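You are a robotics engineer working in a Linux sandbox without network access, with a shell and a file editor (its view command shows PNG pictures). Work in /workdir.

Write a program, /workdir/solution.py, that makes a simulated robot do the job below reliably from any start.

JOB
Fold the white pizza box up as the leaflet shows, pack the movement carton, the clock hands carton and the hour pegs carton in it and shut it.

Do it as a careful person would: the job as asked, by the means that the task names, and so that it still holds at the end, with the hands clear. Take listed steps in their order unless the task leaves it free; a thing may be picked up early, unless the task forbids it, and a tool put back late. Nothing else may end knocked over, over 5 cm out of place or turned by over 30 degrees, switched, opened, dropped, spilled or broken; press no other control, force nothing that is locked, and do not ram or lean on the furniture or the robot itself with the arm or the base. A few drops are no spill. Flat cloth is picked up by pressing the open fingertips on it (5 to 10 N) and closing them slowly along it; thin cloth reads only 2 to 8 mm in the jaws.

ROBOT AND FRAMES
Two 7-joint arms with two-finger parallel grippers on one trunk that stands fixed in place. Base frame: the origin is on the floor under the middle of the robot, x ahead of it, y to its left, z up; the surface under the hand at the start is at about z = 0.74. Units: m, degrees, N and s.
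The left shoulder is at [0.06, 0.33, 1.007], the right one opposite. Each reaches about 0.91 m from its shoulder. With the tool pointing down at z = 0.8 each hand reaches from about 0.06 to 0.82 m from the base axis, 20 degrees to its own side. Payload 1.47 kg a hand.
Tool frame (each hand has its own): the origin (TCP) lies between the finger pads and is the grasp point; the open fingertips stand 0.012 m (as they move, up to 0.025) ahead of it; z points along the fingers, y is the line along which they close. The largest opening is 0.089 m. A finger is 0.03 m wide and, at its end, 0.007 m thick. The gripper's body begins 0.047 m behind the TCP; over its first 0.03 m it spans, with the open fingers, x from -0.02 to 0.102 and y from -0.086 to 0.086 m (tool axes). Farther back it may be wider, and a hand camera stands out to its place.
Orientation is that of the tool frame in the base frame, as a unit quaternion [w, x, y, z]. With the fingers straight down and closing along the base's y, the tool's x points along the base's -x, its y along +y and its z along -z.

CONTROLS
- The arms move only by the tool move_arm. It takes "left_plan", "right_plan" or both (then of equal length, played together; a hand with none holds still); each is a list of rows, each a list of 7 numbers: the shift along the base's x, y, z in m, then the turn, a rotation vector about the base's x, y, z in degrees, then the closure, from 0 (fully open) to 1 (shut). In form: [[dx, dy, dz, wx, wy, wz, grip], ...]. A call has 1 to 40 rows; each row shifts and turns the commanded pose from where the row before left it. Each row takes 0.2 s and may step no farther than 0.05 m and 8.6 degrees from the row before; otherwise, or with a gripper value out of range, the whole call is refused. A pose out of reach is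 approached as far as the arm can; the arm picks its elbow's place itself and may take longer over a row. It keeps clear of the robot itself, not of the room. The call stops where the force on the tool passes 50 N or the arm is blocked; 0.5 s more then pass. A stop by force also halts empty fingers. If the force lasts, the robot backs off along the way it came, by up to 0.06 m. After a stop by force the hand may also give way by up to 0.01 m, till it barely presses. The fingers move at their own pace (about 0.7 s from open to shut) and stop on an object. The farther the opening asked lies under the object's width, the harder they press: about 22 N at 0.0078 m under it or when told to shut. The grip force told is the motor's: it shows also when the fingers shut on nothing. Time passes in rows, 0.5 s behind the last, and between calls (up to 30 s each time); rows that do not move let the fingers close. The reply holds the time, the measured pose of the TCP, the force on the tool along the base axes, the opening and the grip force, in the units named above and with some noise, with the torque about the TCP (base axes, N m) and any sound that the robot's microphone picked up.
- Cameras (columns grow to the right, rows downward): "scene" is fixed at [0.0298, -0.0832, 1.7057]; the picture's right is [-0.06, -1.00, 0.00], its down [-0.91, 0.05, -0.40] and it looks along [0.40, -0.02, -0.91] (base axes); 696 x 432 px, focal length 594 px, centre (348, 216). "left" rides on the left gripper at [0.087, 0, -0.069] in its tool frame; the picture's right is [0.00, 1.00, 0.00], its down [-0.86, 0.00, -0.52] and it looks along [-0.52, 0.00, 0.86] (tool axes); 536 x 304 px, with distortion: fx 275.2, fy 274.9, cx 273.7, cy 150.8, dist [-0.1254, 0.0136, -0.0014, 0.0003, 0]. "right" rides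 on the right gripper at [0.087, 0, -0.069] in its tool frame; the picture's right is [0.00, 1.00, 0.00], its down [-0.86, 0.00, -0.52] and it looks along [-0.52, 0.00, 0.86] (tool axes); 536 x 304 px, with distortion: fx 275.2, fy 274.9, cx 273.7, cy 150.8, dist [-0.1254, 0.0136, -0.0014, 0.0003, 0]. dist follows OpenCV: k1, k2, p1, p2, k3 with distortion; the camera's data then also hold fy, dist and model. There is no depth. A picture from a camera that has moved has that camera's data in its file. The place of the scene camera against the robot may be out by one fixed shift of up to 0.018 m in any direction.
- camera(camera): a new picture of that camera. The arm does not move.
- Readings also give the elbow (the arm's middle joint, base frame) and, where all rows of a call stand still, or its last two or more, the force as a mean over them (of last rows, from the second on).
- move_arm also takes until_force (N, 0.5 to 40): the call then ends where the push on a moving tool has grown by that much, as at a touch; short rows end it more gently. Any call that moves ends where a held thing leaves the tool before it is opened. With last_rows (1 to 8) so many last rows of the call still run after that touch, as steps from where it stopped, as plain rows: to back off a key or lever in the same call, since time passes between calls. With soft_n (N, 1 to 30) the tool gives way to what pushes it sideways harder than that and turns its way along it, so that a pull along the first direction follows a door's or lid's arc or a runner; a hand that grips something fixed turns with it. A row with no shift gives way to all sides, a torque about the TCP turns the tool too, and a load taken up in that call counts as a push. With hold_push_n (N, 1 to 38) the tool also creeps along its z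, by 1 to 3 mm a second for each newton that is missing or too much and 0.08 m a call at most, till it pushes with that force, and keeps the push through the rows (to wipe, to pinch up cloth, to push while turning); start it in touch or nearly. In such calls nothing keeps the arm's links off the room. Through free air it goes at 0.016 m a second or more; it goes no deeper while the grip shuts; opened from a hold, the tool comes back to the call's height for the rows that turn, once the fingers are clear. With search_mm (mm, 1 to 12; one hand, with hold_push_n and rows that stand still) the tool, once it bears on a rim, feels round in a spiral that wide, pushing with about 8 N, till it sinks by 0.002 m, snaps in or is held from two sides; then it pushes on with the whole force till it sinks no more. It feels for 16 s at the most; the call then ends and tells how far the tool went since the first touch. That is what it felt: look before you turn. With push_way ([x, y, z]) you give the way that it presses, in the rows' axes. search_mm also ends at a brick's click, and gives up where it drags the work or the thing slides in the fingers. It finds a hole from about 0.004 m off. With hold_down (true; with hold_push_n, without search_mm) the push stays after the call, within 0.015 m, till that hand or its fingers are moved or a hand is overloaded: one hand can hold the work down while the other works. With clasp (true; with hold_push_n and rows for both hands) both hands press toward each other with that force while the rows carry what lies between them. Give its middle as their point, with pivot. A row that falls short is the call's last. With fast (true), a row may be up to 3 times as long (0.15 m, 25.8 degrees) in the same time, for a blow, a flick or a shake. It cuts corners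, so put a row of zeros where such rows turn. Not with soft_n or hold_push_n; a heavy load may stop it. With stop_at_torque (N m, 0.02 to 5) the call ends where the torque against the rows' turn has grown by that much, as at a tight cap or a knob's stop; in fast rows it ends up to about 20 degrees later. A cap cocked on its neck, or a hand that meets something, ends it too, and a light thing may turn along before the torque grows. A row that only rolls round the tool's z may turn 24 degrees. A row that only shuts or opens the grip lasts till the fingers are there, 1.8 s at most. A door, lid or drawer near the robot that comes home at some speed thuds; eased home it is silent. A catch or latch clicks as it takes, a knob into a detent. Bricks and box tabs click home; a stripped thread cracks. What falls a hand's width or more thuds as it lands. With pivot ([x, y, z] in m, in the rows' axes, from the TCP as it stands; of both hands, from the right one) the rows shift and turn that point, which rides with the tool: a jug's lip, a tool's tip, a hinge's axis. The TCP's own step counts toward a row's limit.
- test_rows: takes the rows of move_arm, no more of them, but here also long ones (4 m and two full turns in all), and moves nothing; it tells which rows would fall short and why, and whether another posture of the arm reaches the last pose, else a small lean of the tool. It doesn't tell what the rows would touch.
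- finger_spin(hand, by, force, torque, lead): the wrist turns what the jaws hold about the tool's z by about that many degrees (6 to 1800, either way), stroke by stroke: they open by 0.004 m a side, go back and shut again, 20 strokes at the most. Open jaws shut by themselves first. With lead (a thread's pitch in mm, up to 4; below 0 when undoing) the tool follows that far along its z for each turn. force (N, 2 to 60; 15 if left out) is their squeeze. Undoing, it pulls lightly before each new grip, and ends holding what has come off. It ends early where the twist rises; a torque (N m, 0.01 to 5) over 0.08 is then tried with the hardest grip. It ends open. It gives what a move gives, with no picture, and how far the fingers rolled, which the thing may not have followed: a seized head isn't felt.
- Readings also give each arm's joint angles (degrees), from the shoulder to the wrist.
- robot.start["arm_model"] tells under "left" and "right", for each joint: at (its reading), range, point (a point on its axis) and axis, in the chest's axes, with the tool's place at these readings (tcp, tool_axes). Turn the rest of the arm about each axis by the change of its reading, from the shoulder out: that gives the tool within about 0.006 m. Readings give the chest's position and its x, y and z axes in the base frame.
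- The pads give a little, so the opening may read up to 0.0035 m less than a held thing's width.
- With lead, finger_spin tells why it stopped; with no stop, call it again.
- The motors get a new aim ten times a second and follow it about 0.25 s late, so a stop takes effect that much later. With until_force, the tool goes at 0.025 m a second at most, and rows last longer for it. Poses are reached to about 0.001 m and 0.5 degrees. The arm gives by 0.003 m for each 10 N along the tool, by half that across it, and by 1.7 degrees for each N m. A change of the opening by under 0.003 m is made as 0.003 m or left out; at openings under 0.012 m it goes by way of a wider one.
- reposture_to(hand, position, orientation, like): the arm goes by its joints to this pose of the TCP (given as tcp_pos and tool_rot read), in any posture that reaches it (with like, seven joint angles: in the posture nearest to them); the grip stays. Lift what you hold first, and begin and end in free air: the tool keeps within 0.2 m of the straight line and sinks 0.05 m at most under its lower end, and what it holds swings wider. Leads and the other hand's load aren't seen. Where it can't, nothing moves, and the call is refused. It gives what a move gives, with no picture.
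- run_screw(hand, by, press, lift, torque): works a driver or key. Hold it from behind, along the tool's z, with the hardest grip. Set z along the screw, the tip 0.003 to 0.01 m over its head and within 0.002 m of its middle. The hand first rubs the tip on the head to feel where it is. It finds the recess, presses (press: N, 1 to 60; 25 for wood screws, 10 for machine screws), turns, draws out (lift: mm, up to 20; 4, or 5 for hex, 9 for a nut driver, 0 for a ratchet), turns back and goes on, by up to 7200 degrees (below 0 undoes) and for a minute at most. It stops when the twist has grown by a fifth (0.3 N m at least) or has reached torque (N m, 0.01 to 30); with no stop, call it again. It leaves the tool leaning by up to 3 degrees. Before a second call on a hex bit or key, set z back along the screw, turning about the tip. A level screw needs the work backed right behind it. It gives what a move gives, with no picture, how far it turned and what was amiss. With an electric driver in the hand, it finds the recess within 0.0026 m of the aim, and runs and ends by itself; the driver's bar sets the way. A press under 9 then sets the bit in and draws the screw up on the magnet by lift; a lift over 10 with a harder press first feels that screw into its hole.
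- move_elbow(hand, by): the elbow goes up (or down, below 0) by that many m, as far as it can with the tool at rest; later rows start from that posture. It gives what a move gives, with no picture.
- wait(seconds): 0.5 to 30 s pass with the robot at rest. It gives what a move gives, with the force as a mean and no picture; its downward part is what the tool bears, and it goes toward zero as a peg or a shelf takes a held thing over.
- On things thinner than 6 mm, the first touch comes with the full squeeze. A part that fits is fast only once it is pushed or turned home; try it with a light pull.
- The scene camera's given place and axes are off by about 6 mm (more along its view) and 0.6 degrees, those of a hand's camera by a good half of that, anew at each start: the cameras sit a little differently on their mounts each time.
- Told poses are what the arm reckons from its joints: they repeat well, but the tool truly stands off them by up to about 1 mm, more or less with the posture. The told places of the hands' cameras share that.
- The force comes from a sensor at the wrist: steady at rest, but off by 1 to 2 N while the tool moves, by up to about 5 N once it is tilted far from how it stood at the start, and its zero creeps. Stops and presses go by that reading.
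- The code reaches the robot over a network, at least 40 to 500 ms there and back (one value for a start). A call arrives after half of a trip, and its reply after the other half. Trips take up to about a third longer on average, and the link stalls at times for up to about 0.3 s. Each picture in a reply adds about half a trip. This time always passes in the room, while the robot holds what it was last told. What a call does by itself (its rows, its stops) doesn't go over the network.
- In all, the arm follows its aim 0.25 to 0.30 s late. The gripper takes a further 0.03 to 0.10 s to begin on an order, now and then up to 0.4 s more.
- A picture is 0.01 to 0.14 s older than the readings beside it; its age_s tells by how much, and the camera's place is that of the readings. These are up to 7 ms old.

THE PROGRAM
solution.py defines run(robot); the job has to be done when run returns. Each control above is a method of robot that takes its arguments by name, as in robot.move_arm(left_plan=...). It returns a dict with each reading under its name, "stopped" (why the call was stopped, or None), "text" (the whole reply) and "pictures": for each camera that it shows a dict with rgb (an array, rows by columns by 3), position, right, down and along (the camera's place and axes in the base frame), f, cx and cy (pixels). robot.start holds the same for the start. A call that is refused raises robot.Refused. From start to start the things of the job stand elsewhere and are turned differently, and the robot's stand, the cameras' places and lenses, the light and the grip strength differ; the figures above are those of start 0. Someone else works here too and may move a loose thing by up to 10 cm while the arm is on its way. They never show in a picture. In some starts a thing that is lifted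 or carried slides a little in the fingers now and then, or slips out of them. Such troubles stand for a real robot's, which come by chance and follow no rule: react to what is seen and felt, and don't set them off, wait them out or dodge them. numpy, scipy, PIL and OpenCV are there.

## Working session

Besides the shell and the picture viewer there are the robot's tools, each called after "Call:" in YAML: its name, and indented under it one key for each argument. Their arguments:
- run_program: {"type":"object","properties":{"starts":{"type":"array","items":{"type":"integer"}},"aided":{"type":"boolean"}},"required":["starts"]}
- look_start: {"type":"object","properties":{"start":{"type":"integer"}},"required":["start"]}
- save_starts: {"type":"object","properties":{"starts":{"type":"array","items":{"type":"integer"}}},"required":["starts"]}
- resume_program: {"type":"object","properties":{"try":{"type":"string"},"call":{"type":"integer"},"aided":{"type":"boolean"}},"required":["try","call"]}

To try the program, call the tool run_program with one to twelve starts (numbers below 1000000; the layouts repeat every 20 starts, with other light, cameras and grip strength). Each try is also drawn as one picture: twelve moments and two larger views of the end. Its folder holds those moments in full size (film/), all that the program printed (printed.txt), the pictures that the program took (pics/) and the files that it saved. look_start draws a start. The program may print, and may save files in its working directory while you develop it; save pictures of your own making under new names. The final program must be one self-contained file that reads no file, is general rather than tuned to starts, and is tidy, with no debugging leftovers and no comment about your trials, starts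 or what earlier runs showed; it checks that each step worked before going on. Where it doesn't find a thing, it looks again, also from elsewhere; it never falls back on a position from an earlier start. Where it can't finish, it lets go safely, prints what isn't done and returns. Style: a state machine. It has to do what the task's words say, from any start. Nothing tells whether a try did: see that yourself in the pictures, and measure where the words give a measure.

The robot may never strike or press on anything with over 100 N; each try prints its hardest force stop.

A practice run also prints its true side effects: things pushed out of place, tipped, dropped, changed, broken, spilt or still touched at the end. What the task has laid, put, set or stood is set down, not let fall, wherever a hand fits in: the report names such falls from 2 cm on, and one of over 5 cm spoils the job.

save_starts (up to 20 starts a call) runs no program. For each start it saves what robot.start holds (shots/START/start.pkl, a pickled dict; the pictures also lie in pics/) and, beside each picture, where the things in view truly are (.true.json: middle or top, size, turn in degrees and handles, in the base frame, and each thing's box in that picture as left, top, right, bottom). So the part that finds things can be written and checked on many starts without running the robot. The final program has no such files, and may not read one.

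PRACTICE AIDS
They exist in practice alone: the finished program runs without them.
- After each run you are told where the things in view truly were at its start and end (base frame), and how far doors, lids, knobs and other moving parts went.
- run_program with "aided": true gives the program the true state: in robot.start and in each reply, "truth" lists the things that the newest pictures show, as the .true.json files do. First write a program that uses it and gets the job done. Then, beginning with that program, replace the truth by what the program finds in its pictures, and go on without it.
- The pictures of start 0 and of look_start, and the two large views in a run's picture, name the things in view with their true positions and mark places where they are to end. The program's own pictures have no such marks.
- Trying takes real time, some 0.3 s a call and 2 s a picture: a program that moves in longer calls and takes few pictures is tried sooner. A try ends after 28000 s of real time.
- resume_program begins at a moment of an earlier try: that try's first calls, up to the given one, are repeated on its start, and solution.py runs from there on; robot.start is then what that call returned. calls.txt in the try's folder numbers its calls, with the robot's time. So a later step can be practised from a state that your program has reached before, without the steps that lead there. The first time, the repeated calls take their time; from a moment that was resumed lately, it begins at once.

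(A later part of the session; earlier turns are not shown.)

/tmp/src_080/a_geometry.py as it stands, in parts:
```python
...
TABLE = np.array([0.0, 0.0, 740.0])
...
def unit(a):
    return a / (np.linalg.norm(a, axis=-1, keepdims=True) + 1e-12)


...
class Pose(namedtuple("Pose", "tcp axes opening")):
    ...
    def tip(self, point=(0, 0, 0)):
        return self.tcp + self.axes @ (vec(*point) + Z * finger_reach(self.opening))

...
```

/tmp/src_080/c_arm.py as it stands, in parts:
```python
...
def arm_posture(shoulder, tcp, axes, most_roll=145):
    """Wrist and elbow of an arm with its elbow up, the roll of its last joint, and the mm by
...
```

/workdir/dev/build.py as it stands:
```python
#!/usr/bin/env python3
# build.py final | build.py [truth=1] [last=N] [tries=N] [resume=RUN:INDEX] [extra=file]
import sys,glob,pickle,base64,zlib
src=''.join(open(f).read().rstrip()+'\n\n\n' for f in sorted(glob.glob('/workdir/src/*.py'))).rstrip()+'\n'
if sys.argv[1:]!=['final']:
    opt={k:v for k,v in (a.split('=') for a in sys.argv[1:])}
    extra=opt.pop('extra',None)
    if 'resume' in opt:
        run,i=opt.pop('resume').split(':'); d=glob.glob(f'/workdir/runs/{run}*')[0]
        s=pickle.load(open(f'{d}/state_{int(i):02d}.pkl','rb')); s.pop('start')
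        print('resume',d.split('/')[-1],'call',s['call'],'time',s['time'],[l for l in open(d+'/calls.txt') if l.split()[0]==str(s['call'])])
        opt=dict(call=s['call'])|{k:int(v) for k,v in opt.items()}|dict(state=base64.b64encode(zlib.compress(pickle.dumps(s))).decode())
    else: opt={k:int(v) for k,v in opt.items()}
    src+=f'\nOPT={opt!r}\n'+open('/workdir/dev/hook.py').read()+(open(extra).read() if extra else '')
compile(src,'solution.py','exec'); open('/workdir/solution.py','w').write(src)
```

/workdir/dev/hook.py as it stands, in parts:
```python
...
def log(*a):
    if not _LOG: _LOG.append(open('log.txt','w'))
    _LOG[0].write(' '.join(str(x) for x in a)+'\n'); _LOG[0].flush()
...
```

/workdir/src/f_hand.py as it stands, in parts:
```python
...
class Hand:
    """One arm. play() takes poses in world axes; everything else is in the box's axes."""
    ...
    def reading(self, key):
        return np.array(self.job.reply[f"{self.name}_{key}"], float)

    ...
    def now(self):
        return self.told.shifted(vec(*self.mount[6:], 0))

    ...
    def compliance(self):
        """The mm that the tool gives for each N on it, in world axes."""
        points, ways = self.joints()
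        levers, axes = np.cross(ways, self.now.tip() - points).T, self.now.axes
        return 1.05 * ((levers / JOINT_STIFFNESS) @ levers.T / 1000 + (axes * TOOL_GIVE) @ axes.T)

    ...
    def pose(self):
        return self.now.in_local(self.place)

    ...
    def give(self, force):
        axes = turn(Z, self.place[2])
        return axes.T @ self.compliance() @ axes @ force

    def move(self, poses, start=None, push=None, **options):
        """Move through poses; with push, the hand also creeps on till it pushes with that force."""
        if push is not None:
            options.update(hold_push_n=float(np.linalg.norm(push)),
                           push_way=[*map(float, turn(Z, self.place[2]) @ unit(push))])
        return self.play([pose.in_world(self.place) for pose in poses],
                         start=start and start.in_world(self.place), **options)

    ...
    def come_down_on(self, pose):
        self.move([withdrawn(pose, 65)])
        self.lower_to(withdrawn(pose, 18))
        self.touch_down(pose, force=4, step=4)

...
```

```bash
cd /workdir; ls runs/084_start3 | head -20; sed -n '133,137p' runs/084_start3/calls.txt | cut -c1-900; echo; awk '/^STATE 1 /,/^STATE 3 /' runs/084_start3/log.txt | grep -v '^  \[' | sed 's/\[ */[/g; s/  */ /g; s/ \]/]/g' | cut -c1-220; awk '/^STATE 14 /,/^STATE 15 /' runs/084_start3/log.txt | sed 's/\[ */[/g; s/  */ /g; s/ \]/]/g' | cut -c1-200 | head -70
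```

```text
calls.txt
carton_0025.pkl
carton_0391.pkl
carton_0394.pkl
carton_0397.pkl
carton_0403.pkl
carton_0407.pkl
carton_0410.pkl
carton_0413.pkl
carton_0419.pkl
carton_0427.pkl
carton_0430.pkl
carton_0433.pkl
carton_0439.pkl
film
film.png
log.txt
look_0029.pkl
look_0034.pkl
look_0046.pkl
133 274.0 s move_arm
134 275.7 s move_arm
135 277.0 s move_arm
136 278.9 s move_arm
137 279.9 s camera

STATE 1 raise the near side try 1 call 25 t 45 07:08:46
 PLAN margin 24 box [420.9 -146.5 -2.] work left cam-90 lean0@-180 [-69. 0. 23.] hold right cam30 lean35@-60 [40. 0. 7.] 0.1s
 LOOK 29 seen 0.82 moved [-0. 0.1 -0.1] err -0.0 1.1 -0.05 
 LOOK 34 seen 0.88 moved [-0. 0.4 -0.] err -0.1 1.8 -0.07 
 LOOK 46 seen 0.84 lead 1 moved [0.4 0.5 -0.1] err -0.2 2.0 -0.05 ns 52/53 nfe 0/0 nbe 0/0
 LOOK 48 seen 0.92 lead 26 moved [-0.4 -0.3 0.] err -0.6 1.7 -0.05 ns 53/53 nfe -1/0 nbe 1/0
 LOOK 62 seen 0.82 lead 28 moved [0.7 0.3 -0.] err 0.4 2.2 -0.23 ns 86/87 nfe -35/-18 nbe -35/-18
 DONE 63
STATE 2 raise the far side try 1 call 63 t 125 07:11:14
 PLAN margin 24 box [421.6 -145.5 -2.1] -> [383. -140. 0.] work right cam90 lean0@-180 [69. 0. 23.] hold left cam-150 lean35@120 [-20. 35. 7.] 0.7s
 LOOK 66 seen 0.81 moved [0.3 0.2 -0.] err 1.0 2.6 -0.17 nfe -35/-18 nbe -35/-18
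 LOOK 73 seen 0.82 moved [-1.3 0. -0.2] err 1.6 3.0 -0.14 nfe -35/-18 nbe -35/-18
 PLAN margin 24 box [381.7 -140. -0.2] work right cam90 lean0@-180 [69. 0. 23.] hold left cam-150 lean35@120 [-20. 35. 7.] 0.1s
 LOOK 77 seen 0.72 moved [-1.6 -2. 0.3] err -0.1 1.0 0.11 nfe -35/-18 nbe -35/-18
 LOOK 82 seen 0.81 moved [0.1 0.7 0.2] err -0.7 2.3 0.37 nfe -35/-18 nbe -35/-18
 LOOK 94 seen 0.75 lead 10 moved [-0.5 0.3 -0.4] err 0.0 3.4 0.33 fs 53/54 ffe 0/0 fbe 0/0 nfe -35/-18 nbe -35/-18
 LOOK 107 seen 0.82 lead 18 moved [-0.2 -0.1 -0.1] err -0.2 3.3 0.23 fs 85/86 ffe -35/-13 fbe -35/-13 nfe -35/-18 nbe -35/-18
 DONE 108
STATE 3 turn in the near front ear try 1 call 108 t 215 07:13:37
STATE 14 crease the back wall try 1 call 439 t 915 07:31:40
 PLAN margin 19 box [334.8 -257.2 7.6] work right cam0 lean5@-90 [0. -14. 231.] hold left cam58 lean24@90 [-20. 15. 10.] 0.0s
 LOOK 443 seen 0.87 moved [0.3 -0.3 0.1] err -0.4 0.8 -0.04 wt 76/90 iw 103/89
 [444] 925 come_down_on l[-19.8 39.3 65.8] F[-0.4 -0.1 0.6] w0
 [445] 928 lower_to l[-20. 19.3 18.3] F[0.2 0.1 0.6] w0
 [446] 930 touch_down l[-19.8 15.7 8.6] F[-0.4 0.7 1.1] w0 STOP touch
 [447] 931 hold l[-20.2 16.1 8.] F[-0.1 0. 15.7] w0
 LOOK 448 seen 0.89 moved [0.2 -0.7 0.2] err -0.3 1.7 0.05 wt 75/90 iw 103/89
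 [449] 932 hook_lid r[0.2 -317.4 106.6] F[0.6 -0.9 -0.8] w60
 [450] 936 lower_to r[-1.1 -317.9 36.2] F[0.7 -0.7 -0.7] w60
 [451] 938 hook_lid r[0.7 -299.8 37.1] F[0.9 -1.9 -0.9] w60
 [452] 942 hook_lid r[0.4 -14.8 229.9] F[0.5 -0.7 -0.6] w60
 [453] 946 hook_lid l[-20.2 17. 8.] F[-0.9 0. 16.8] w0
 [454] 949 hook_lid r[1.4 -234.3 159.2] F[0.3 -0.6 -0.4] w60
 [455] 951 hook_lid r[1. -234.6 218.6] F[0.6 -0.6 -0.5] w60
 [456] 953 hook_lid r[1.2 -364.6 218.9] F[0.4 -0.6 -0.5] w60
 LOOK 457 seen 0.90 lead 51 moved [-0. -0.1 0.] err -0.6 1.5 0.05 wt 75/90 iw 103/89 bw 4/5 lid -1/-1 flap 60/60
 [458] 957 lift_off l[-22. 69.8 124.1] F[-0.4 0.3 0.3] w0
FAILED crease the back wall
STATE 14 crease the back wall try 2 call 458 t 957 07:32:56
 PLAN margin 19 box [335.3 -258.3 8.] work right cam0 lean5@-90 [0. -14. 231.] hold left cam58 lean24@90 [-20. 15. 10.] 0.0s
 LOOK 461 seen 0.85 moved [0.4 -0.7 -0.1] err 0.1 0.4 -0.09 wt 75/90 iw 103/89
 [462] 963 come_down_on l[-20. 39.9 66.1] F[-0.1 0.1 0.5] w0
 [463] 966 lower_to l[-19.6 19.3 16.9] F[-0.5 -0. 0.3] w0
 [464] 968 touch_down l[-20.5 16.9 8.4] F[0. 1. 1.4] w0 STOP touch
 [465] 970 hold l[-20.3 17. 7.8] F[0.8 0.7 15.6] w0
 LOOK 466 seen 0.98 moved [0.1 -0.5 0.1] err -0.6 0.8 0.13 wt 75/90 iw 103/89
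 [467] 971 hook_lid r[0.4 -318.2 107.2] F[0.8 -0.9 -0.8] w60
 [468] 974 lower_to r[-0.4 -316.5 36.2] F[0.8 -0.7 -0.8] w60
 [469] 976 hook_lid r[-0.4 -299.5 36.6] F[0.6 -0.9 -0.8] w60
 [470] 981 hook_lid r[0.2 -14. 230.8] F[0.5 -0.9 -0.7] w60
 [471] 984 hook_lid l[-20.4 17.4 7.8] F[0.2 2.3 18.5] w0
 [472] 987 hook_lid r[-0.3 -234.6 159.2] F[0.4 -0.7 -0.6] w60
 [473] 988 hook_lid r[0.8 -234.5 218.4] F[0.5 -0.9 -0.5] w60
 [474] 991 hook_lid r[0.8 -364.3 218.7] F[0.5 -0.7 -0.5] w60
 LOOK 475 seen 0.94 lead 59 moved [-0. -0.1 0.] err -0.5 1.0 0.07 wt 75/90 iw 103/89 bw 8/11 lid -1/-3 flap 61/60 nw 92/96
 [476] 995 lift_off l[-20.6 70.4 124.4] F[-0.2 -0.1 0.6] w0
FAILED crease the back wall
STATE 14 crease the back wall try 3 call 476 t 995 07:33:58
 PLAN margin 19 box [335.8 -259.6 8.] work right cam0 lean5@-90 [0. -14. 231.] hold left cam58 lean24@90 [-20. 15. 10.] 0.0s
 LOOK 479 seen 0.87 moved [0.3 -0.1 -0.1] err 0.0 0.6 -0.03 wt 74/90 iw 103/89 nw 91/96
 [480] 999 come_down_on l[-20.1 38.6 65.4] F[-0.3 0.1 0.7] w0
 [481] 1002 lower_to l[-19.4 19.2 17.7] F[-0.3 0.1 0.6] w0
 [482] 1003 touch_down l[-19.7 16. 8.6] F[-0.6 -0.3 1.5] w0 STOP touch
 [483] 1005 hold l[-19.8 16.6 7.8] F[-1.2 -0.3 16.7] w0
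 LOOK 484 seen 0.96 moved [-0.3 0.1 0.] err -0.8 1.7 0.04 wt 74/90 iw 103/89 nw 91/96
 [485] 1006 hook_lid r[0.1 -317.1 106.8] F[0.7 -0.7 -0.8] w60
 [486] 1010 lower_to r[-0.1 -317.3 36.6] F[0.7 -0.7 -0.8] w60
 [487] 1011 hook_lid r[0.2 -298.4 36.9] F[0.6 -0.8 -1.] w60
 [488] 1017 hook_lid r[-0.1 -15.1 230.1] F[-0.4 -0.9 1.1] w60
 [489] 1021 hook_lid l[-19.5 16.4 7.8] F[-0.9 0.4 18.5] w0
 [490] 1023 hook_lid r[-0.6 -236.2 158.9] F[-0.3 -1.6 0.1] w60
 [491] 1024 hook_lid r[-0. -233.9 218.2] F[0.4 -0.7 -0.9] w60
 [492] 1026 hook_lid r[-0.3 -365.2 218.6] F[0.3 -0.8 -0.9] w60
 LOOK 493 FAILED
PRINT crease the back wall: the box is not where it was
 [494] 1031 lift_off l[-21.9 67.9 125.3] F[-0.3 0.6 -0.1] w0
FAILED crease the back wall
STATE 14 crease the back wall try 4 call 494 t 1031 07:35:02
 [501] 1048 raise_elbow right elbow off 53 right hand out of reach, approached as far as the arm can=row 1
 LOOK 507 seen 0.92 lead 35 moved [1.1 0.3 0.2] err 0.5 1.5 0.39 wt 74/90 iw 103/89 bw 28/37 lid 8/-0 flap 61/60
 LOOK 507 seen 0.92 lead 35 moved [1.1 0.3 0.2] err 0.5 1.5 0.39 wt 74/90 iw 103/89 bw 28/37 lid 8/-0 flap 61/60
 PLAN margin 19 box [336.9 -259.3 8.1] work right cam0 lean5@-90 [0. -14. 230.] hold left cam58 lean24@90 [-20. 15. 10.] 0.0s
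 [509] 1078 raise_elbow right elbow off 55 right hand out of reach, approached as far as the arm can=row 1
 [511] 1088 raise_elbow left elbow off 69 left hand out of reach, approached as far as the arm can=row 1
 LOOK 513 seen 0.82 moved [-0.3 0.8 -0.1] err 0.5 -0.1 -0.04 wt 74/90 iw 103/89 bw 30/37 lid 9/-0
 [514] 1089 come_down_on l[-20.5 39.2 64.7] F[-0. -0.2 0.7] w0
 [515] 1092 lower_to l[-19.2 19.2 17.8] F[-0.2 0. 0.5] w0
 [516] 1094 touch_down l[-19.5 16. 9.1] F[-0.5 0.2 0.8] w0 STOP touch
 [517] 1095 hold l[-19.9 16.2 8.2] F[-0.3 -0.2 16.2] w0
```

```bash
cd /workdir; awk '/^STATE 7 .*try 1/,/^STATE 7 .*try 2/' runs/084_start29/log.txt | sed 's/\[ */[/g; s/  */ /g; s/ \]/]/g' | cut -c1-200; echo; awk '/^STATE 7 .*try 3/,/^STATE 8/' runs/084_start29/log.txt | sed 's/\[ */[/g; s/  */ /g; s/ \]/]/g' | cut -c1-200 | tail -42
```

```text
STATE 7 fold and lock the front wall try 1 call 185 t 391 07:18:07
 PLAN margin 18 box [511.8 -238.2 -24.] -> [452. -240. -8.] work left cam0 lean12@-90 [0. 91. 18.] hold right cam-0 lean35@-90 [0. -55. 7.] 5.5s
 [187] 402 raise_elbow right elbow off 43 right hand out of reach, approached as far as the arm can=row 1
 [189] 407 raise_elbow left elbow off 36 left hand out of reach, approached as far as the arm can=row 1
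 LOOK 190 seen 0.94 moved [-0.6 -0.6 0.1] err -0.8 -0.1 -0.06 
 [191] 409 slide_box l[-98.1 -45. 65.2] F[-0.2 -0.3 0.4] w36
 [192] 411 lower_to l[-99.2 -44.4 29.8] F[0.3 -0.4 0.1] w36
 [193] 412 slide_box l[-98.9 -45.3 29.5] F[0.2 0.2 -0.4] w3
 [194] 415 slide_box l[-136.8 -96. 29.6] F[-0.1 -0.4 -0.4] w3
 [195] 417 slide_box l[-99.4 -45.4 29.9] F[0. -0.3 -0.3] w36
 [196] 418 lift_off l[-99.3 -44. 124.7] F[-0.2 0.4 -0.5] w36
 LOOK 197 seen 0.94 moved [-2.5 -0.8 0.] err -1.0 -0.8 0.02 
 PLAN margin 18 box [449.5 -240.8 -8.] work left cam0 lean12@-90 [0. 91. 18.] hold right cam-0 lean35@-90 [0. -55. 7.] 0.0s
 LOOK 201 seen 0.93 moved [-0.4 0.9 -0.] err -1.5 0.0 -0.06 
 [202] 427 come_down_on r[-0.1 -95.4 65.4] F[0.1 0. 0.3] w0
 [203] 430 lower_to r[0.2 -62.5 18.1] F[-0. 0.2 0.2] w0
 [204] 432 touch_down r[0.5 -57.5 5.7] F[0.1 0.5 0.9] w0 STOP touch
 [205] 433 hold r[0.7 -57.7 4.2] F[-1.3 0.4 32.4] w0
 LOOK 206 seen 0.97 moved [-0.4 0.4 -0.] err -1.9 0.4 -0.12 
 [207] 435 get_under l[4.4 169.3 66.2] F[-0.1 -0.3 -0.2] w62
 [208] 438 lower_to l[4. 168.9 9.1] F[-0.3 -0. -0.4] w62
 [209] 439 touch_down l[3.5 169.3 4.4] F[-0.3 -0.2 -0.2] w62 STOP touch
 [210] 441 get_under l[4. 163.8 3.9] F[-1.7 6.8 1.7] w63
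 [211] 443 get_under l[5. 163.3 5.7] F[-1.7 7.8 1.] w64
 [212] 444 get_under l[-1.2 161. 5.7] F[-3. 7.8 1.7] w64
 [213] 446 get_under l[1.1 157.5 23.1] F[0.4 6.2 0.2] w63
 [214] 450 crease_strip l[-0.3 35.1 81.8] F[0.5 1.2 1.8] w62
 [215] 453 crease_strip l[-0.2 35.2 81.9] F[-1.4 1. 2.2] w62 r[1.3 -58.6 4.1] F[0. -0.3 29.3] w0
 [216] 455 crease_strip l[0.3 117. 71.2] F[-0.3 0.1 0.3] w62
 [217] 456 crease_strip l[0.1 136.6 111.1] F[-0. -0.4 -0.4] w62
 [218] 456 check l[0.5 129.6 150.3] F[-0.5 0. -0.2] w62
 LOOK 219 seen 0.83 lead 16 moved [0. -0.9 -0.] err -2.2 0.1 0.07 fw 31/38 wt 39/29 iw 2/2
 [220] 459 curl_strip l[-0.2 175.5 65.3] F[-0.5 -0.3 -0.2] w0
 [221] 462 curl_strip l[0.3 82.1 75.8] F[-0.3 0.8 2.7] w0
 [222] 465 curl_strip l[0.5 72.3 54.1] F[0.4 -1.1 7.1] w0
 [223] 467 curl_strip l[0.4 72.4 53.6] F[0.7 -1.6 6.5] w0 r[1.2 -57.6 4.1] F[0.1 -0.4 29.4] w0
 [224] 469 curl_strip l[1.3 47.2 47.3] F[0.2 1.4 2.8] w0
 [225] 472 curl_strip l[-0.1 64.4 18.1] F[3.5 -10.1 2.2] w0
 [226] 476 curl_strip l[-0.4 64.9 18.1] F[1.8 -9.6 2.3] w0 r[0.9 -57.2 4.1] F[-0.3 1. 29.8] w0
 [227] 477 curl_strip l[0.3 55.2 18.9] F[-0.1 -1.1 1.9] w0
 [228] 479 curl_strip l[1.1 56.2 107.7] F[-0.4 0. 0.] w0
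 [229] 481 roll_strip l[-0.1 95.8 31.9] F[0.1 0. 0.] w67
 [230] 484 roll_strip l[0.1 71.8 51.4] F[1. 1.2 -0.5] w47
 [231] 487 roll_strip l[1.5 83.5 24.8] F[0.3 -0.5 3.2] w31
 [232] 489 roll_strip l[1.4 84.8 23.9] F[1.7 -1.1 4.2] w26
 [233] 490 roll_strip l[1.3 86.4 24.2] F[1.2 -3.3 5.2] w22
 [234] 492 roll_strip l[1.4 88.5 24.6] F[-0.7 0.3 8.2] w18 r[0.9 -57.1 4.1] F[0.1 0.9 29.2] w0
 [235] 493 roll_strip l[1.4 88.6 24.6] F[-6.3 3.3 18.2] w18
 [236] 494 roll_strip l[-0.6 92.8 15.5] F[-0.1 -0.3 -0.2] w36
 [237] 495 roll_strip l[-0.6 87.9 96.2] F[-0.1 -0.4 -0.1] w36
 [238] 497 check l[0.4 128.8 150.1] F[-0.1 -0.3 0.] w36
 LOOK 239 seen 0.84 lead 27 moved [0.2 0.5 0.2] err -1.8 -0.3 0.10 fw 50/52 wt 37/56 iw 2/54 fs 78/86
 [240] 502 lift_off r[-3.2 -136.8 123.9] F[-0. 0.3 0.] w0
FAILED fold and lock the front wall
STATE 7 fold and lock the front wall try 2 call 240 t 502 07:20:53

 [265] 566 curl_strip l[0.1 175.1 64.8] F[0.3 -0.6 -0.2] w0
 [266] 568 curl_strip l[-0.1 82.3 74.3] F[0. -0.2 -0.1] w0
 [267] 571 curl_strip l[0.2 73.6 52.1] F[-0.3 -1.9 4.3] w0
 [268] 574 curl_strip l[0.2 73.7 52.] F[-0.4 -1.8 4.] w0 r[-0.4 -58.3 3.9] F[-0.7 -1.1 29.9] w0
 [269] 575 curl_strip l[0.8 46.6 45.7] F[0.3 -0.5 -0.5] w0
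 [270] 579 curl_strip l[-0.3 71.9 13.3] F[0.1 -0.6 -0.1] w0
 [271] 582 curl_strip l[-0.1 71.7 13.4] F[0.4 -0.5 -0.4] w0 r[-0.4 -58.3 3.9] F[-0.7 -1. 30.2] w0
 [272] 583 curl_strip l[-0.7 54.8 16.8] F[-0.2 -0.3 -0.3] w0
 [273] 585 curl_strip l[0.2 54.8 106.1] F[0.4 -0.5 -0.1] w0
 [274] 588 roll_strip l[-0.3 95. 32.9] F[0.1 -0.2 -0.5] w67
 [275] 591 roll_strip l[0.4 72.6 51.7] F[-0.2 1.5 -1.2] w46
 [276] 595 roll_strip l[-0.1 83. 22.9] F[-0.6 0.3 2.9] w32
 [277] 596 roll_strip l[0.2 86.3 22.1] F[-0. -0.7 0.9] w26
 [278] 597 roll_strip l[0.4 90. 23.1] F[-2.3 2.3 8.5] w14
 [279] 599 roll_strip l[0.4 90. 23.1] F[-2.6 2.4 8.8] w14 r[-0.3 -58.3 3.9] F[-0.1 -0.7 29.7] w0
 [280] 600 roll_strip l[0.4 90.1 23.1] F[-6.5 4.8 16.4] w14
 [281] 601 roll_strip l[0.2 92.6 15.5] F[0.2 -0.4 0.1] w36
 [282] 602 roll_strip l[-0. 87.4 94.8] F[0.4 -0.5 -0.4] w36
 [283] 604 check l[-0.4 128.7 149.5] F[-0.4 -0.1 -0.8] w36
 LOOK 284 seen 0.92 lead 49 moved [0.2 -0.1 0.] err -1.5 -0.1 0.10 fw 90/90 wt 90/76 iw 90/103
 [285] 608 lock_strip l[1.4 88.8 70.9] F[0.2 -0.3 -0.1] w31
 [286] 611 lower_to l[-0.1 89. 9.] F[0.5 -0. 0.] w30
 [287] 612 lock_strip l[0.2 88. 9.3] F[-2.2 1.6 -0.1] w10
 [288] 613 lock_strip l[-1.2 89.9 7.3] F[0. -0.2 -0.2] w31
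 [289] 614 lock_strip l[-1.7 90.4 77.2] F[0.4 -0.6 -0.5] w31
 [290] 616 lock_strip l[0.7 84.7 64.6] F[-0.8 -0.3 -0.4] w0
 [291] 618 touch_down l[-0.4 84.7 52.3] F[0.1 -0.3 -0.4] w0 STOP touch heard=click, click
 [292] 620 lock_strip l[0.1 82.7 50.4] F[-10.5 7.9 27.5] w0
 [293] 621 lock_strip l[-0.5 85.3 74.8] F[-0. -0.7 -0.2] w0
 [294] 623 lock_strip l[45.1 85.2 65.4] F[-0. -0.4 -0.3] w0
 [295] 625 touch_down l[44.5 84.7 50.9] F[-0.2 -0. 0.3] w0 STOP touch
 [296] 628 lock_strip l[46.3 82.1 49.9] F[-11.2 7.5 29.] w0
 [297] 629 lock_strip l[44.4 84.7 72.4] F[-0. -0.6 -0.7] w0
 [298] 631 lock_strip l[-44.7 85. 65.4] F[0.3 -0.5 -0.5] w0
 [299] 633 touch_down l[-44.9 84.5 51.] F[-0.1 -0.2 0.4] w0 STOP touch
 [300] 635 lock_strip l[-43.6 82.2 49.9] F[-7.9 7. 26.9] w0
 [301] 636 lock_strip l[-45. 84.9 76.4] F[-0. -0.4 -0.7] w0
 [302] 638 check l[-0.8 129.6 150.5] F[0. -0.2 -0.8] w0
 LOOK 303 seen 0.93 lead 54 moved [0.1 -0.1 -0.] err -1.5 0.2 0.00 fw 90/89 wt 90/94 iw 90/85
 [304] 642 lift_off r[-3.1 -138.6 124.7] F[-0.2 0.4 0.2] w0
 DONE 304
STATE 8 raise the near wing try 1 call 304 t 642 07:24:50
```

```bash
cd /workdir; export OMP_NUM_THREADS=1 OPENBLAS_NUM_THREADS=1; cat dev/v2.py; cat dev/dbg.py; python3 dev/v2.py 084_start3:62
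```

```text
import sys,glob,pickle,time
for f in sorted(glob.glob('/workdir/src/*.py')): exec(open(f).read())
np.set_printoptions(precision=1,suppress=True,linewidth=200)
def views_of(d):
    out=[]
    for p,m,b,*l in d['views']:
        a=None
        if l and l[0] is not None: a=Surroundings.__new__(Surroundings); a.leaflet=l[0]; a.edge=l[1] if len(l)>1 else 200
        p=dict(p); p['rgb']=cv2.imdecode(p['rgb'],1); out.append(View(p,m,b,a))
    return out
def load(run,n,kind='look'):
    d=pickle.load(open(glob.glob(f'/workdir/runs/{run}*/{kind}_{n:04d}.pkl')[0],'rb')); return d,views_of(d)
def draw(view,box,sc=1.5,lines=False):
    im=cv2.resize((view.rgb*(0.55+0.45*view.clear[...,None]))[...,::-1].clip(0,255).astype(np.uint8),None,fx=sc,fy=sc,interpolation=cv2.INTER_CUBIC)
    if box is None: return im
    e=expected_edges(view,box); o,s=match_edges(view,e,2.5)
    for p,k in zip(e.pixels,s): cv2.circle(im,tuple(np.round(((p+.5)*sc-.5)*4).astype(int)),5,(0,255,0) if k else (0,0,255),-1,cv2.LINE_AA,2)
    return im
def sheet(ims,cols,f='/workdir/v/a.png'):
    H=max(a.shape[0] for a in ims); W=max(a.shape[1] for a in ims); S=np.zeros(((len(ims)+cols-1)//cols*H,cols*W,3),np.uint8)
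    for i,a in enumerate(ims): S[i//cols*H:i//cols*H+a.shape[0],i%cols*W:i%cols*W+a.shape[1]]=a
    cv2.imwrite(f,S)
if __name__=='__main__':
    ims=[]
    for a in sys.argv[1:]:
        run,n,*w=a.split(':'); d,vs=load(run,int(n)); w=w[0] if w else 'got'
        for v in vs:
            im=draw(v,Box(*d[w]) if d.get(w) else None); cv2.putText(im,a,(4,14),0,0.5,(0,255,255),1); ims.append(im)
    sheet(ims,2)
import sys; sys.path.insert(0,'/workdir/dev')
import v2
from v2 import *
fb=v2.fit_box; ims=[]
for a in sys.argv[1:]:
    run,n,*ang=a.split(':'); d,vs=load(run,int(n)); b0=Box(*d['box']); tb=Box(*d['true']); print(a,'belief-true',b0.place-tb.place,'true agreement',agreement(vs,tb))
    if ang: b0=b0.but({'back wall':float(ang[0]),'lid':float(ang[1])})
    def spy(views,box,*a,**k):
        r=fb(views,box,*a,**k); b=r[0] if isinstance(r,tuple) else r; ns=list(d['guesses'][0]) if d['guesses'] else []
        print('  ',box.place-tb.place,'->',b.place-tb.place,[round(b.angles[n]) for n in ns[:3]],f'{agreement(vs,b):.0f} {share_seen(vs,b):.2f}',end=''); print() if 'loose' not in k else 0; return r
    v2.fit_box=spy; b,l=v2.read_box(vs,b0,d['guesses']); ims+=[draw(vs[0],tb),draw(vs[0],b)]
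sheet(ims,2)
```

View /workdir/v/a.png

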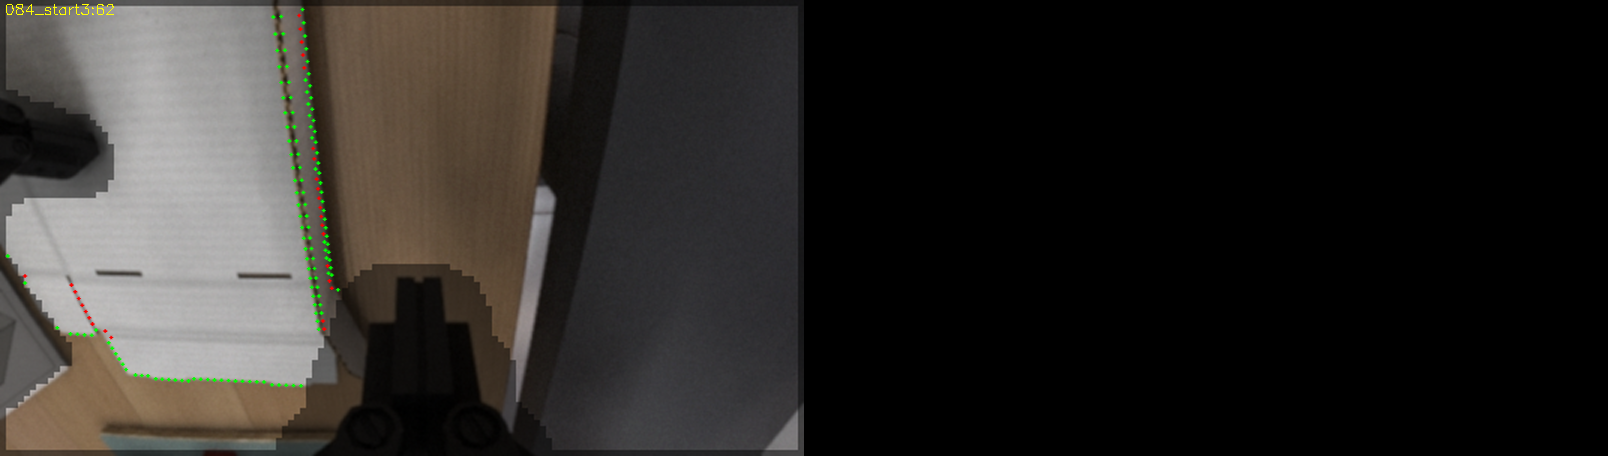

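```bash
cd /workdir; export OMP_NUM_THREADS=1 OPENBLAS_NUM_THREADS=1; python3 dev/v2.py 084_start3:493:true 084_start4:459:true 084_start34:141:true 084_start29:243:true; grep -h -B22 'FAILED crease' runs/0[78]*/log.txt | grep -E 'LOOK.*(bw|FAILED)' | cut -c1-170; echo; for d in runs/0[678]*; do awk '/^STATE 14 .*try 1/,/^(STATE 15|FAILED)/' $d/log.txt 2>/dev/null | grep 'LOOK.*lead' | tail -1 | sed "s|^|$d|" | grep -o 'runs/[^ ]*\|err [^ ]* [^ ]*\|bw.*flap [^ ]*' | tr '\n' ' ' | grep bw; done
```

```text
 LOOK 457 seen 0.90 lead 51 moved [-0.  -0.1  0. ] err -0.6 1.5 0.05 wt 75/90 iw 103/89 bw 4/5 lid -1/-1 flap 60/60
 LOOK 475 seen 0.94 lead 59 moved [-0.  -0.1  0. ] err -0.5 1.0 0.07 wt 75/90 iw 103/89 bw 8/11 lid -1/-3 flap 61/60 nw 92/96
 LOOK 493 FAILED
 LOOK 459 FAILED

runs/083_start20 err 1.2 0.2 bw 28/34 lid 7/0 flap 54/56 
runs/083_start22 err 0.9 1.3 bw 32/34 lid 2/0 flap 55/56 
runs/083_start25 err 0.4 -0.4 bw 33/33 lid 0/0 flap 50/50 
runs/083_start26 err -1.0 0.3 bw 28/34 lid 8/0 flap 52/54 
runs/083_start29 err -1.3 1.0 bw 21/34 lid 19/3 flap 52/55 
runs/083_start31 err 0.4 1.6 bw 35/34 lid 1/3 flap 55/55 
runs/083_start34 err -0.1 1.6 bw 26/33 lid 8/0 flap 51/52 
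runs/083_start47 err -0.5 -1.6 bw 31/34 lid 3/-0 flap 53/54 
runs/084_start1 err -0.3 0.8 bw 28/33 lid 6/-0 flap 50/52 
runs/084_start10 err -0.4 0.9 bw 28/34 lid 7/0 flap 55/57 
runs/084_start22 err 0.7 -1.1 bw 32/34 lid 4/0 flap 55/57 
runs/084_start29 err -1.7 0.6 bw 29/34 lid 6/-0 flap 54/56 
runs/084_start3 err -0.6 1.5 bw 4/5 lid -1/-1 flap 60/60 
runs/084_start34 err -0.3 1.3 bw 29/33 lid 5/0 flap 51/53 
runs/084_start8 err 0.7 -0.7 bw 29/33 lid 5/0 flap 51/52 
```

View /workdir/v/a.png

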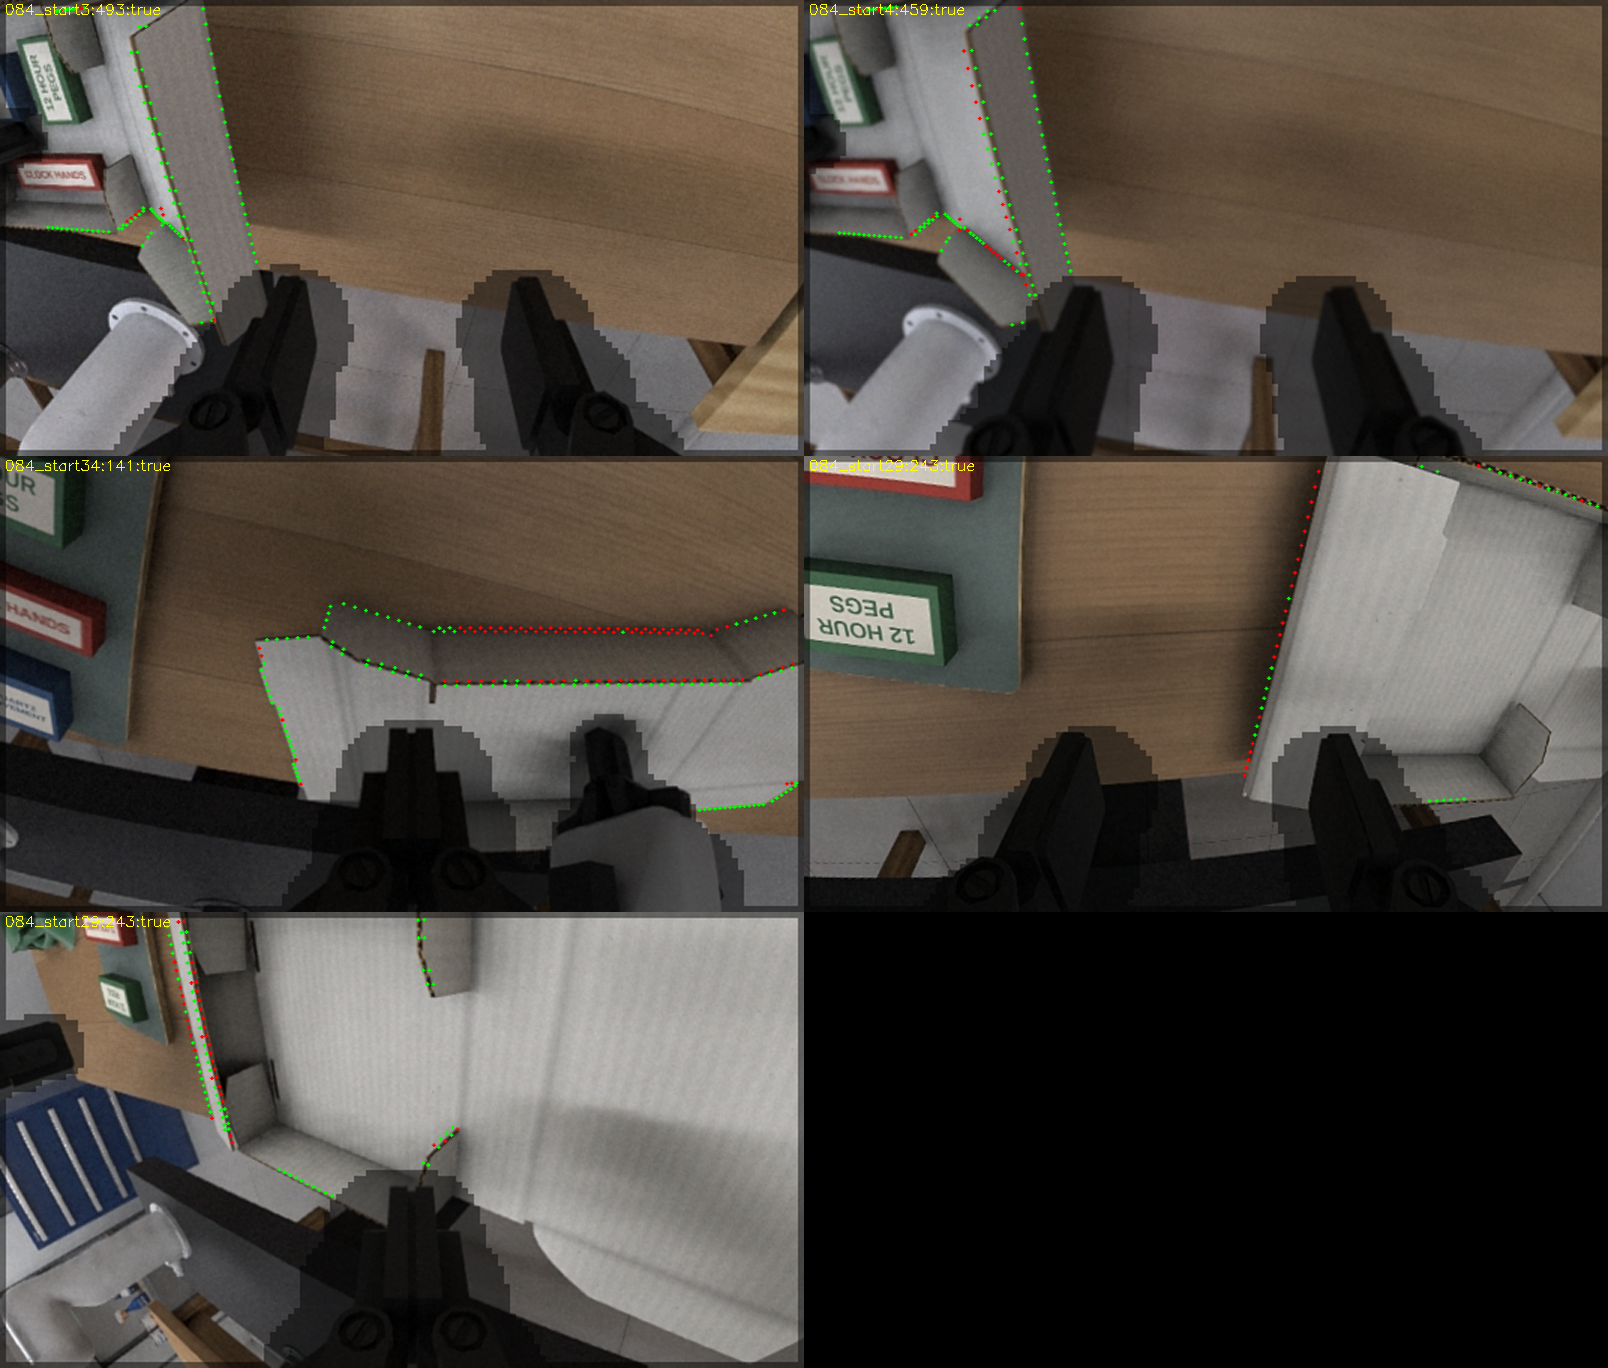

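```bash
cd /workdir; cat > dev/x.py <<'E'
_cdo=Hand.come_down_on
def hold(self,pose,force):
    def j(t): log('   J',t,self.reading('joint angles'),'elbow',self.reading('elbow')*1000-TABLE,'plan',arm_posture(self.shoulder,*self.now[:2])[1],self.pose.tip(),self.force)
    log('RANGE',self.model['range'])
    j('start'); self.come_down_on(pose); j('down')
    way = -unit(self.give(Z)); log('way',way,self.compliance().round(2).tolist())
    try: self.move([self.aim] * 4, push=-force * way[2] * way, hold_down=True)
    finally: j('held'); log(self.job.reply['text'])
Hand.hold=hold
E
python3 dev/build.py tries=2 resume=084_start3:4 last=4 extra=dev/x.py
```

```text
resume 084_start34 call 121 time 259.9 ['121 259.9 s move_arm\n']
```

Call:
resume_program:
  try: "084_start3"
  call: 125
  aided: true

```text
start 3: the program ran to its end; ended at 295 s after 18 calls; force stops 0; side effects: none; picture: runs/085_start3/film.png
truly, at the start (base frame, m): white pizza box middle [0.421, -0.148, 0.741], turned 178.0 degrees; movement carton middle [0.546, 0.197, 0.763], turned 92.0 degrees; white pizza box inside top [0.421, -0.15, 0.743], turned 178.0 degrees; clock hands carton middle [0.461, 0.194, 0.76], turned 92.0 degrees; hour pegs carton middle [0.386, 0.191, 0.761], turned 92.0 degrees; order goods board middle [0.466, 0.194, 0.746], turned 92.0 degrees; white pizza box inner wall middle [0.427, 0.024, 0.741], turned to 0.0 degrees (shut 90.0, open 0.0); white pizza box front wall middle [0.425, -0.032, 0.741], turned to -0.0 degrees (shut 90.0, open 0.0); white pizza box right side middle [0.3, -0.144, 0.741], turned to 0.0 degrees (shut 90.0, open 0.0); white pizza box right front ear middle [0.304, -0.026, 0.741], turned to -0.0 degrees (shut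 90.0, open 0.0); white pizza box wall top middle [0.426, -0.004, 0.741], turned to -0.0 degrees (shut 90.0, open 0.0); white pizza box back wall middle [0.417, -0.264, 0.741], turned to -0.0 degrees (shut 90.0, open 0.0); white pizza box left side middle [0.542, -0.152, 0.741], turned to 0.0 degrees (shut 90.0, open 0.0); white pizza box right back ear middle [0.296, -0.259, 0.741], turned to 0.0 degrees (shut 90.0, open 0.0); white pizza box left front ear middle [0.546, -0.035, 0.741], turned to -0.0 degrees (shut 90.0, open 0.0); box folding leaflet middle [0.683, -0.167, 0.873], turned -87.0 degrees
truly, at the end (base frame, m): white pizza box middle [0.379, -0.143, 0.742], turned 180.0 degrees; movement carton middle [0.546, 0.197, 0.763], turned 92.0 degrees; white pizza box inside top [0.379, -0.145, 0.743], turned 180.0 degrees; clock hands carton middle [0.461, 0.194, 0.76], turned 92.0 degrees; hour pegs carton middle [0.386, 0.191, 0.761], turned 92.0 degrees; white pizza box left back ear middle [0.483, -0.259, 0.765], turned to -12.9 degrees (shut 90.0, open 0.0); white pizza box back wall middle [0.378, -0.26, 0.742], turned to -0.0 degrees (shut 90.0, open 0.0); white pizza box left side middle [0.478, -0.144, 0.766], turned to 85.9 degrees (shut 90.0, open 0.0); order goods board middle [0.466, 0.194, 0.746], turned 92.0 degrees; white pizza box right back ear middle [0.27, -0.257, 0.765], turned to -18.3 degrees (shut 90.0, open 0.0); white pizza box lid middle [0.378, -0.371, 0.741], turned to -0.0 degrees (shut 90.0, open 0.0); white pizza box left lid wing middle [0.489, -0.375, 0.742], turned to 0.0 degrees (shut 90.0, open 0.0); white pizza box right side middle [0.279, -0.143, 0.766], turned to 82.3 degrees (shut 90.0, open 0.0); box folding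 leaflet middle [0.683, -0.167, 0.873], turned -87.0 degrees; white pizza box right lid wing middle [0.267, -0.373, 0.742], turned to 0.0 degrees (shut 90.0, open 0.0); green cloth middle [0.482, 0.479, 0.757], its own corners [[0.441, 0.594, 0.741], [0.47, 0.502, 0.74], [0.598, 0.383, 0.741], [0.418, 0.442, 0.741]], 25% lying open
truly, parts that move: white pizza box inner wall turns from 90 (shut) to 0 (open) degrees: 0 at the start, 0 to 0 on the way, -0 at the end; white pizza box front wall turns from 90 (shut) to 0 (open) degrees: -0 at the start, -0 to 0.1 on the way, 0 at the end; white pizza box right side turns from 90 (shut) to 0 (open) degrees: 0 at the start, 0 to 148.9 on the way, 82.3 at the end; white pizza box right front ear turns from 90 (shut) to 0 (open) degrees: -0 at the start, -37.9 to 148 on the way, 84.1 at the end; white pizza box wall top turns from 90 (shut) to 0 (open) degrees: -0 at the start, -0 to -0 on the way, -0 at the end; white pizza box back wall turns from 90 (shut) to 0 (open) degrees: -0 at the start, -0.2 to -0 on the way, -0 at the end; white pizza box left side turns from 90 (shut) to 0 (open) degrees: 0 at the start, 0 to 147.3 on the way, 85.9 at the end; white pizza box right back ear turns from 90 (shut) to 0 (open) degrees: 0 at the start, -37.9 to 0 on the way, -18.3 at the end
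turn in the far front ear: the box is not where it was
turn in the far front ear: the box is not where it was
Not done: turn in the far front ear
```

```bash
cd /workdir; sed -i "s|d=glob.glob(f'/workdir/runs/{run}\*')\[0\]|d=sorted(glob.glob(f'/workdir/runs/{run}*'))[0]|" dev/build.py; sed -i "s|glob.glob(f'/workdir/runs/{run}\*/{kind}_{n:04d}.pkl')\[0\]|sorted(glob.glob(f'/workdir/runs/{run}*/{kind}_{n:04d}.pkl'))[0]|" dev/v2.py; python3 dev/build.py tries=2 resume=084_start3:4 last=4 extra=dev/x.py
```

```text
resume 084_start3 call 125 time 257.9 ['125 257.9 s move_arm\n']
```

Call:
resume_program:
  try: "084_start3"
  call: 125
  aided: true

```text
start 3: the program ran to its end; ended at 316 s after 26 calls; force stops 1, the hardest at 58 N; side effects: none; picture: runs/086_start3/film.png
truly, at the start (base frame, m): white pizza box middle [0.421, -0.148, 0.741], turned 178.0 degrees; movement carton middle [0.546, 0.197, 0.763], turned 92.0 degrees; white pizza box inside top [0.421, -0.15, 0.743], turned 178.0 degrees; clock hands carton middle [0.461, 0.194, 0.76], turned 92.0 degrees; hour pegs carton middle [0.386, 0.191, 0.761], turned 92.0 degrees; order goods board middle [0.466, 0.194, 0.746], turned 92.0 degrees; white pizza box inner wall middle [0.427, 0.024, 0.741], turned to 0.0 degrees (shut 90.0, open 0.0); white pizza box front wall middle [0.425, -0.032, 0.741], turned to -0.0 degrees (shut 90.0, open 0.0); white pizza box right side middle [0.3, -0.144, 0.741], turned to 0.0 degrees (shut 90.0, open 0.0); white pizza box right front ear middle [0.304, -0.026, 0.741], turned to -0.0 degrees (shut 90.0, open 0.0); white pizza box wall top middle [0.426, -0.004, 0.741], turned to -0.0 degrees (shut 90.0, open 0.0); white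 pizza box back wall middle [0.417, -0.264, 0.741], turned to -0.0 degrees (shut 90.0, open 0.0); white pizza box left side middle [0.542, -0.152, 0.741], turned to 0.0 degrees (shut 90.0, open 0.0); white pizza box right back ear middle [0.296, -0.259, 0.741], turned to 0.0 degrees (shut 90.0, open 0.0); white pizza box left front ear middle [0.546, -0.035, 0.741], turned to -0.0 degrees (shut 90.0, open 0.0); box folding leaflet middle [0.683, -0.167, 0.873], turned -87.0 degrees
truly, at the end (base frame, m): white pizza box middle [0.384, -0.142, 0.742], turned 180.0 degrees; movement carton middle [0.546, 0.197, 0.763], turned 92.0 degrees; white pizza box inside top [0.384, -0.144, 0.743], turned 180.0 degrees; clock hands carton middle [0.461, 0.194, 0.76], turned 92.0 degrees; hour pegs carton middle [0.386, 0.191, 0.761], turned 92.0 degrees; white pizza box left front ear middle [0.458, -0.053, 0.771], turned to 86.8 degrees (shut 90.0, open 0.0); white pizza box right side middle [0.284, -0.142, 0.766], turned to 82.3 degrees (shut 90.0, open 0.0); white pizza box right back ear middle [0.275, -0.256, 0.765], turned to -18.3 degrees (shut 90.0, open 0.0); white pizza box front wall middle [0.385, -0.026, 0.742], turned to 0.0 degrees (shut 90.0, open 0.0); white pizza box wall top middle [0.385, 0.002, 0.742], turned to -0.0 degrees (shut 90.0, open 0.0); white pizza box inner wall middle [0.385, 0.029, 0.742], turned to -0.0 degrees (shut 90.0, open 0.0); white pizza box left side middle [0.486, -0.143, 0.766], turned to 78.6 degrees (shut 90.0, open 0.0); white pizza box back wall middle [0.383, -0.258, 0.741], turned to -0.0 degrees (shut 90.0, open 0.0); white pizza box right front ear middle [0.314, -0.05, 0.77], turned to 84.1 degrees (shut 90.0, open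 0.0); white pizza box left back ear middle [0.491, -0.258, 0.764], turned to -12.9 degrees (shut 90.0, open 0.0); white pizza box right lid wing middle [0.272, -0.372, 0.742], turned to 0.0 degrees (shut 90.0, open 0.0)
truly, parts that move: white pizza box inner wall turns from 90 (shut) to 0 (open) degrees: 0 at the start, 0 to 0 on the way, -0 at the end; white pizza box front wall turns from 90 (shut) to 0 (open) degrees: -0 at the start, -0 to -0 on the way, 0 at the end; white pizza box right side turns from 90 (shut) to 0 (open) degrees: 0 at the start, 0 to 82.3 on the way, 82.3 at the end; white pizza box right front ear turns from 90 (shut) to 0 (open) degrees: -0 at the start, -0 to 84.1 on the way, 84.1 at the end; white pizza box wall top turns from 90 (shut) to 0 (open) degrees: -0 at the start, -0 to -0 on the way, -0 at the end; white pizza box back wall turns from 90 (shut) to 0 (open) degrees: -0 at the start, -0 to -0 on the way, -0 at the end; white pizza box left side turns from 90 (shut) to 0 (open) degrees: 0 at the start, 0 to 85.9 on the way, 78.6 at the end; white pizza box right back ear turns from 90 (shut) to 0 (open) degrees: 0 at the start, -18.3 to 0 on the way, -18.3 at the end
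turn in the far front ear: stopped in row 4 (right hand): the force on the tool passed its limit at 58 N (the readings are from after the stop); the commanded pose is now the measured one
The box is folded, packed and shut.
```

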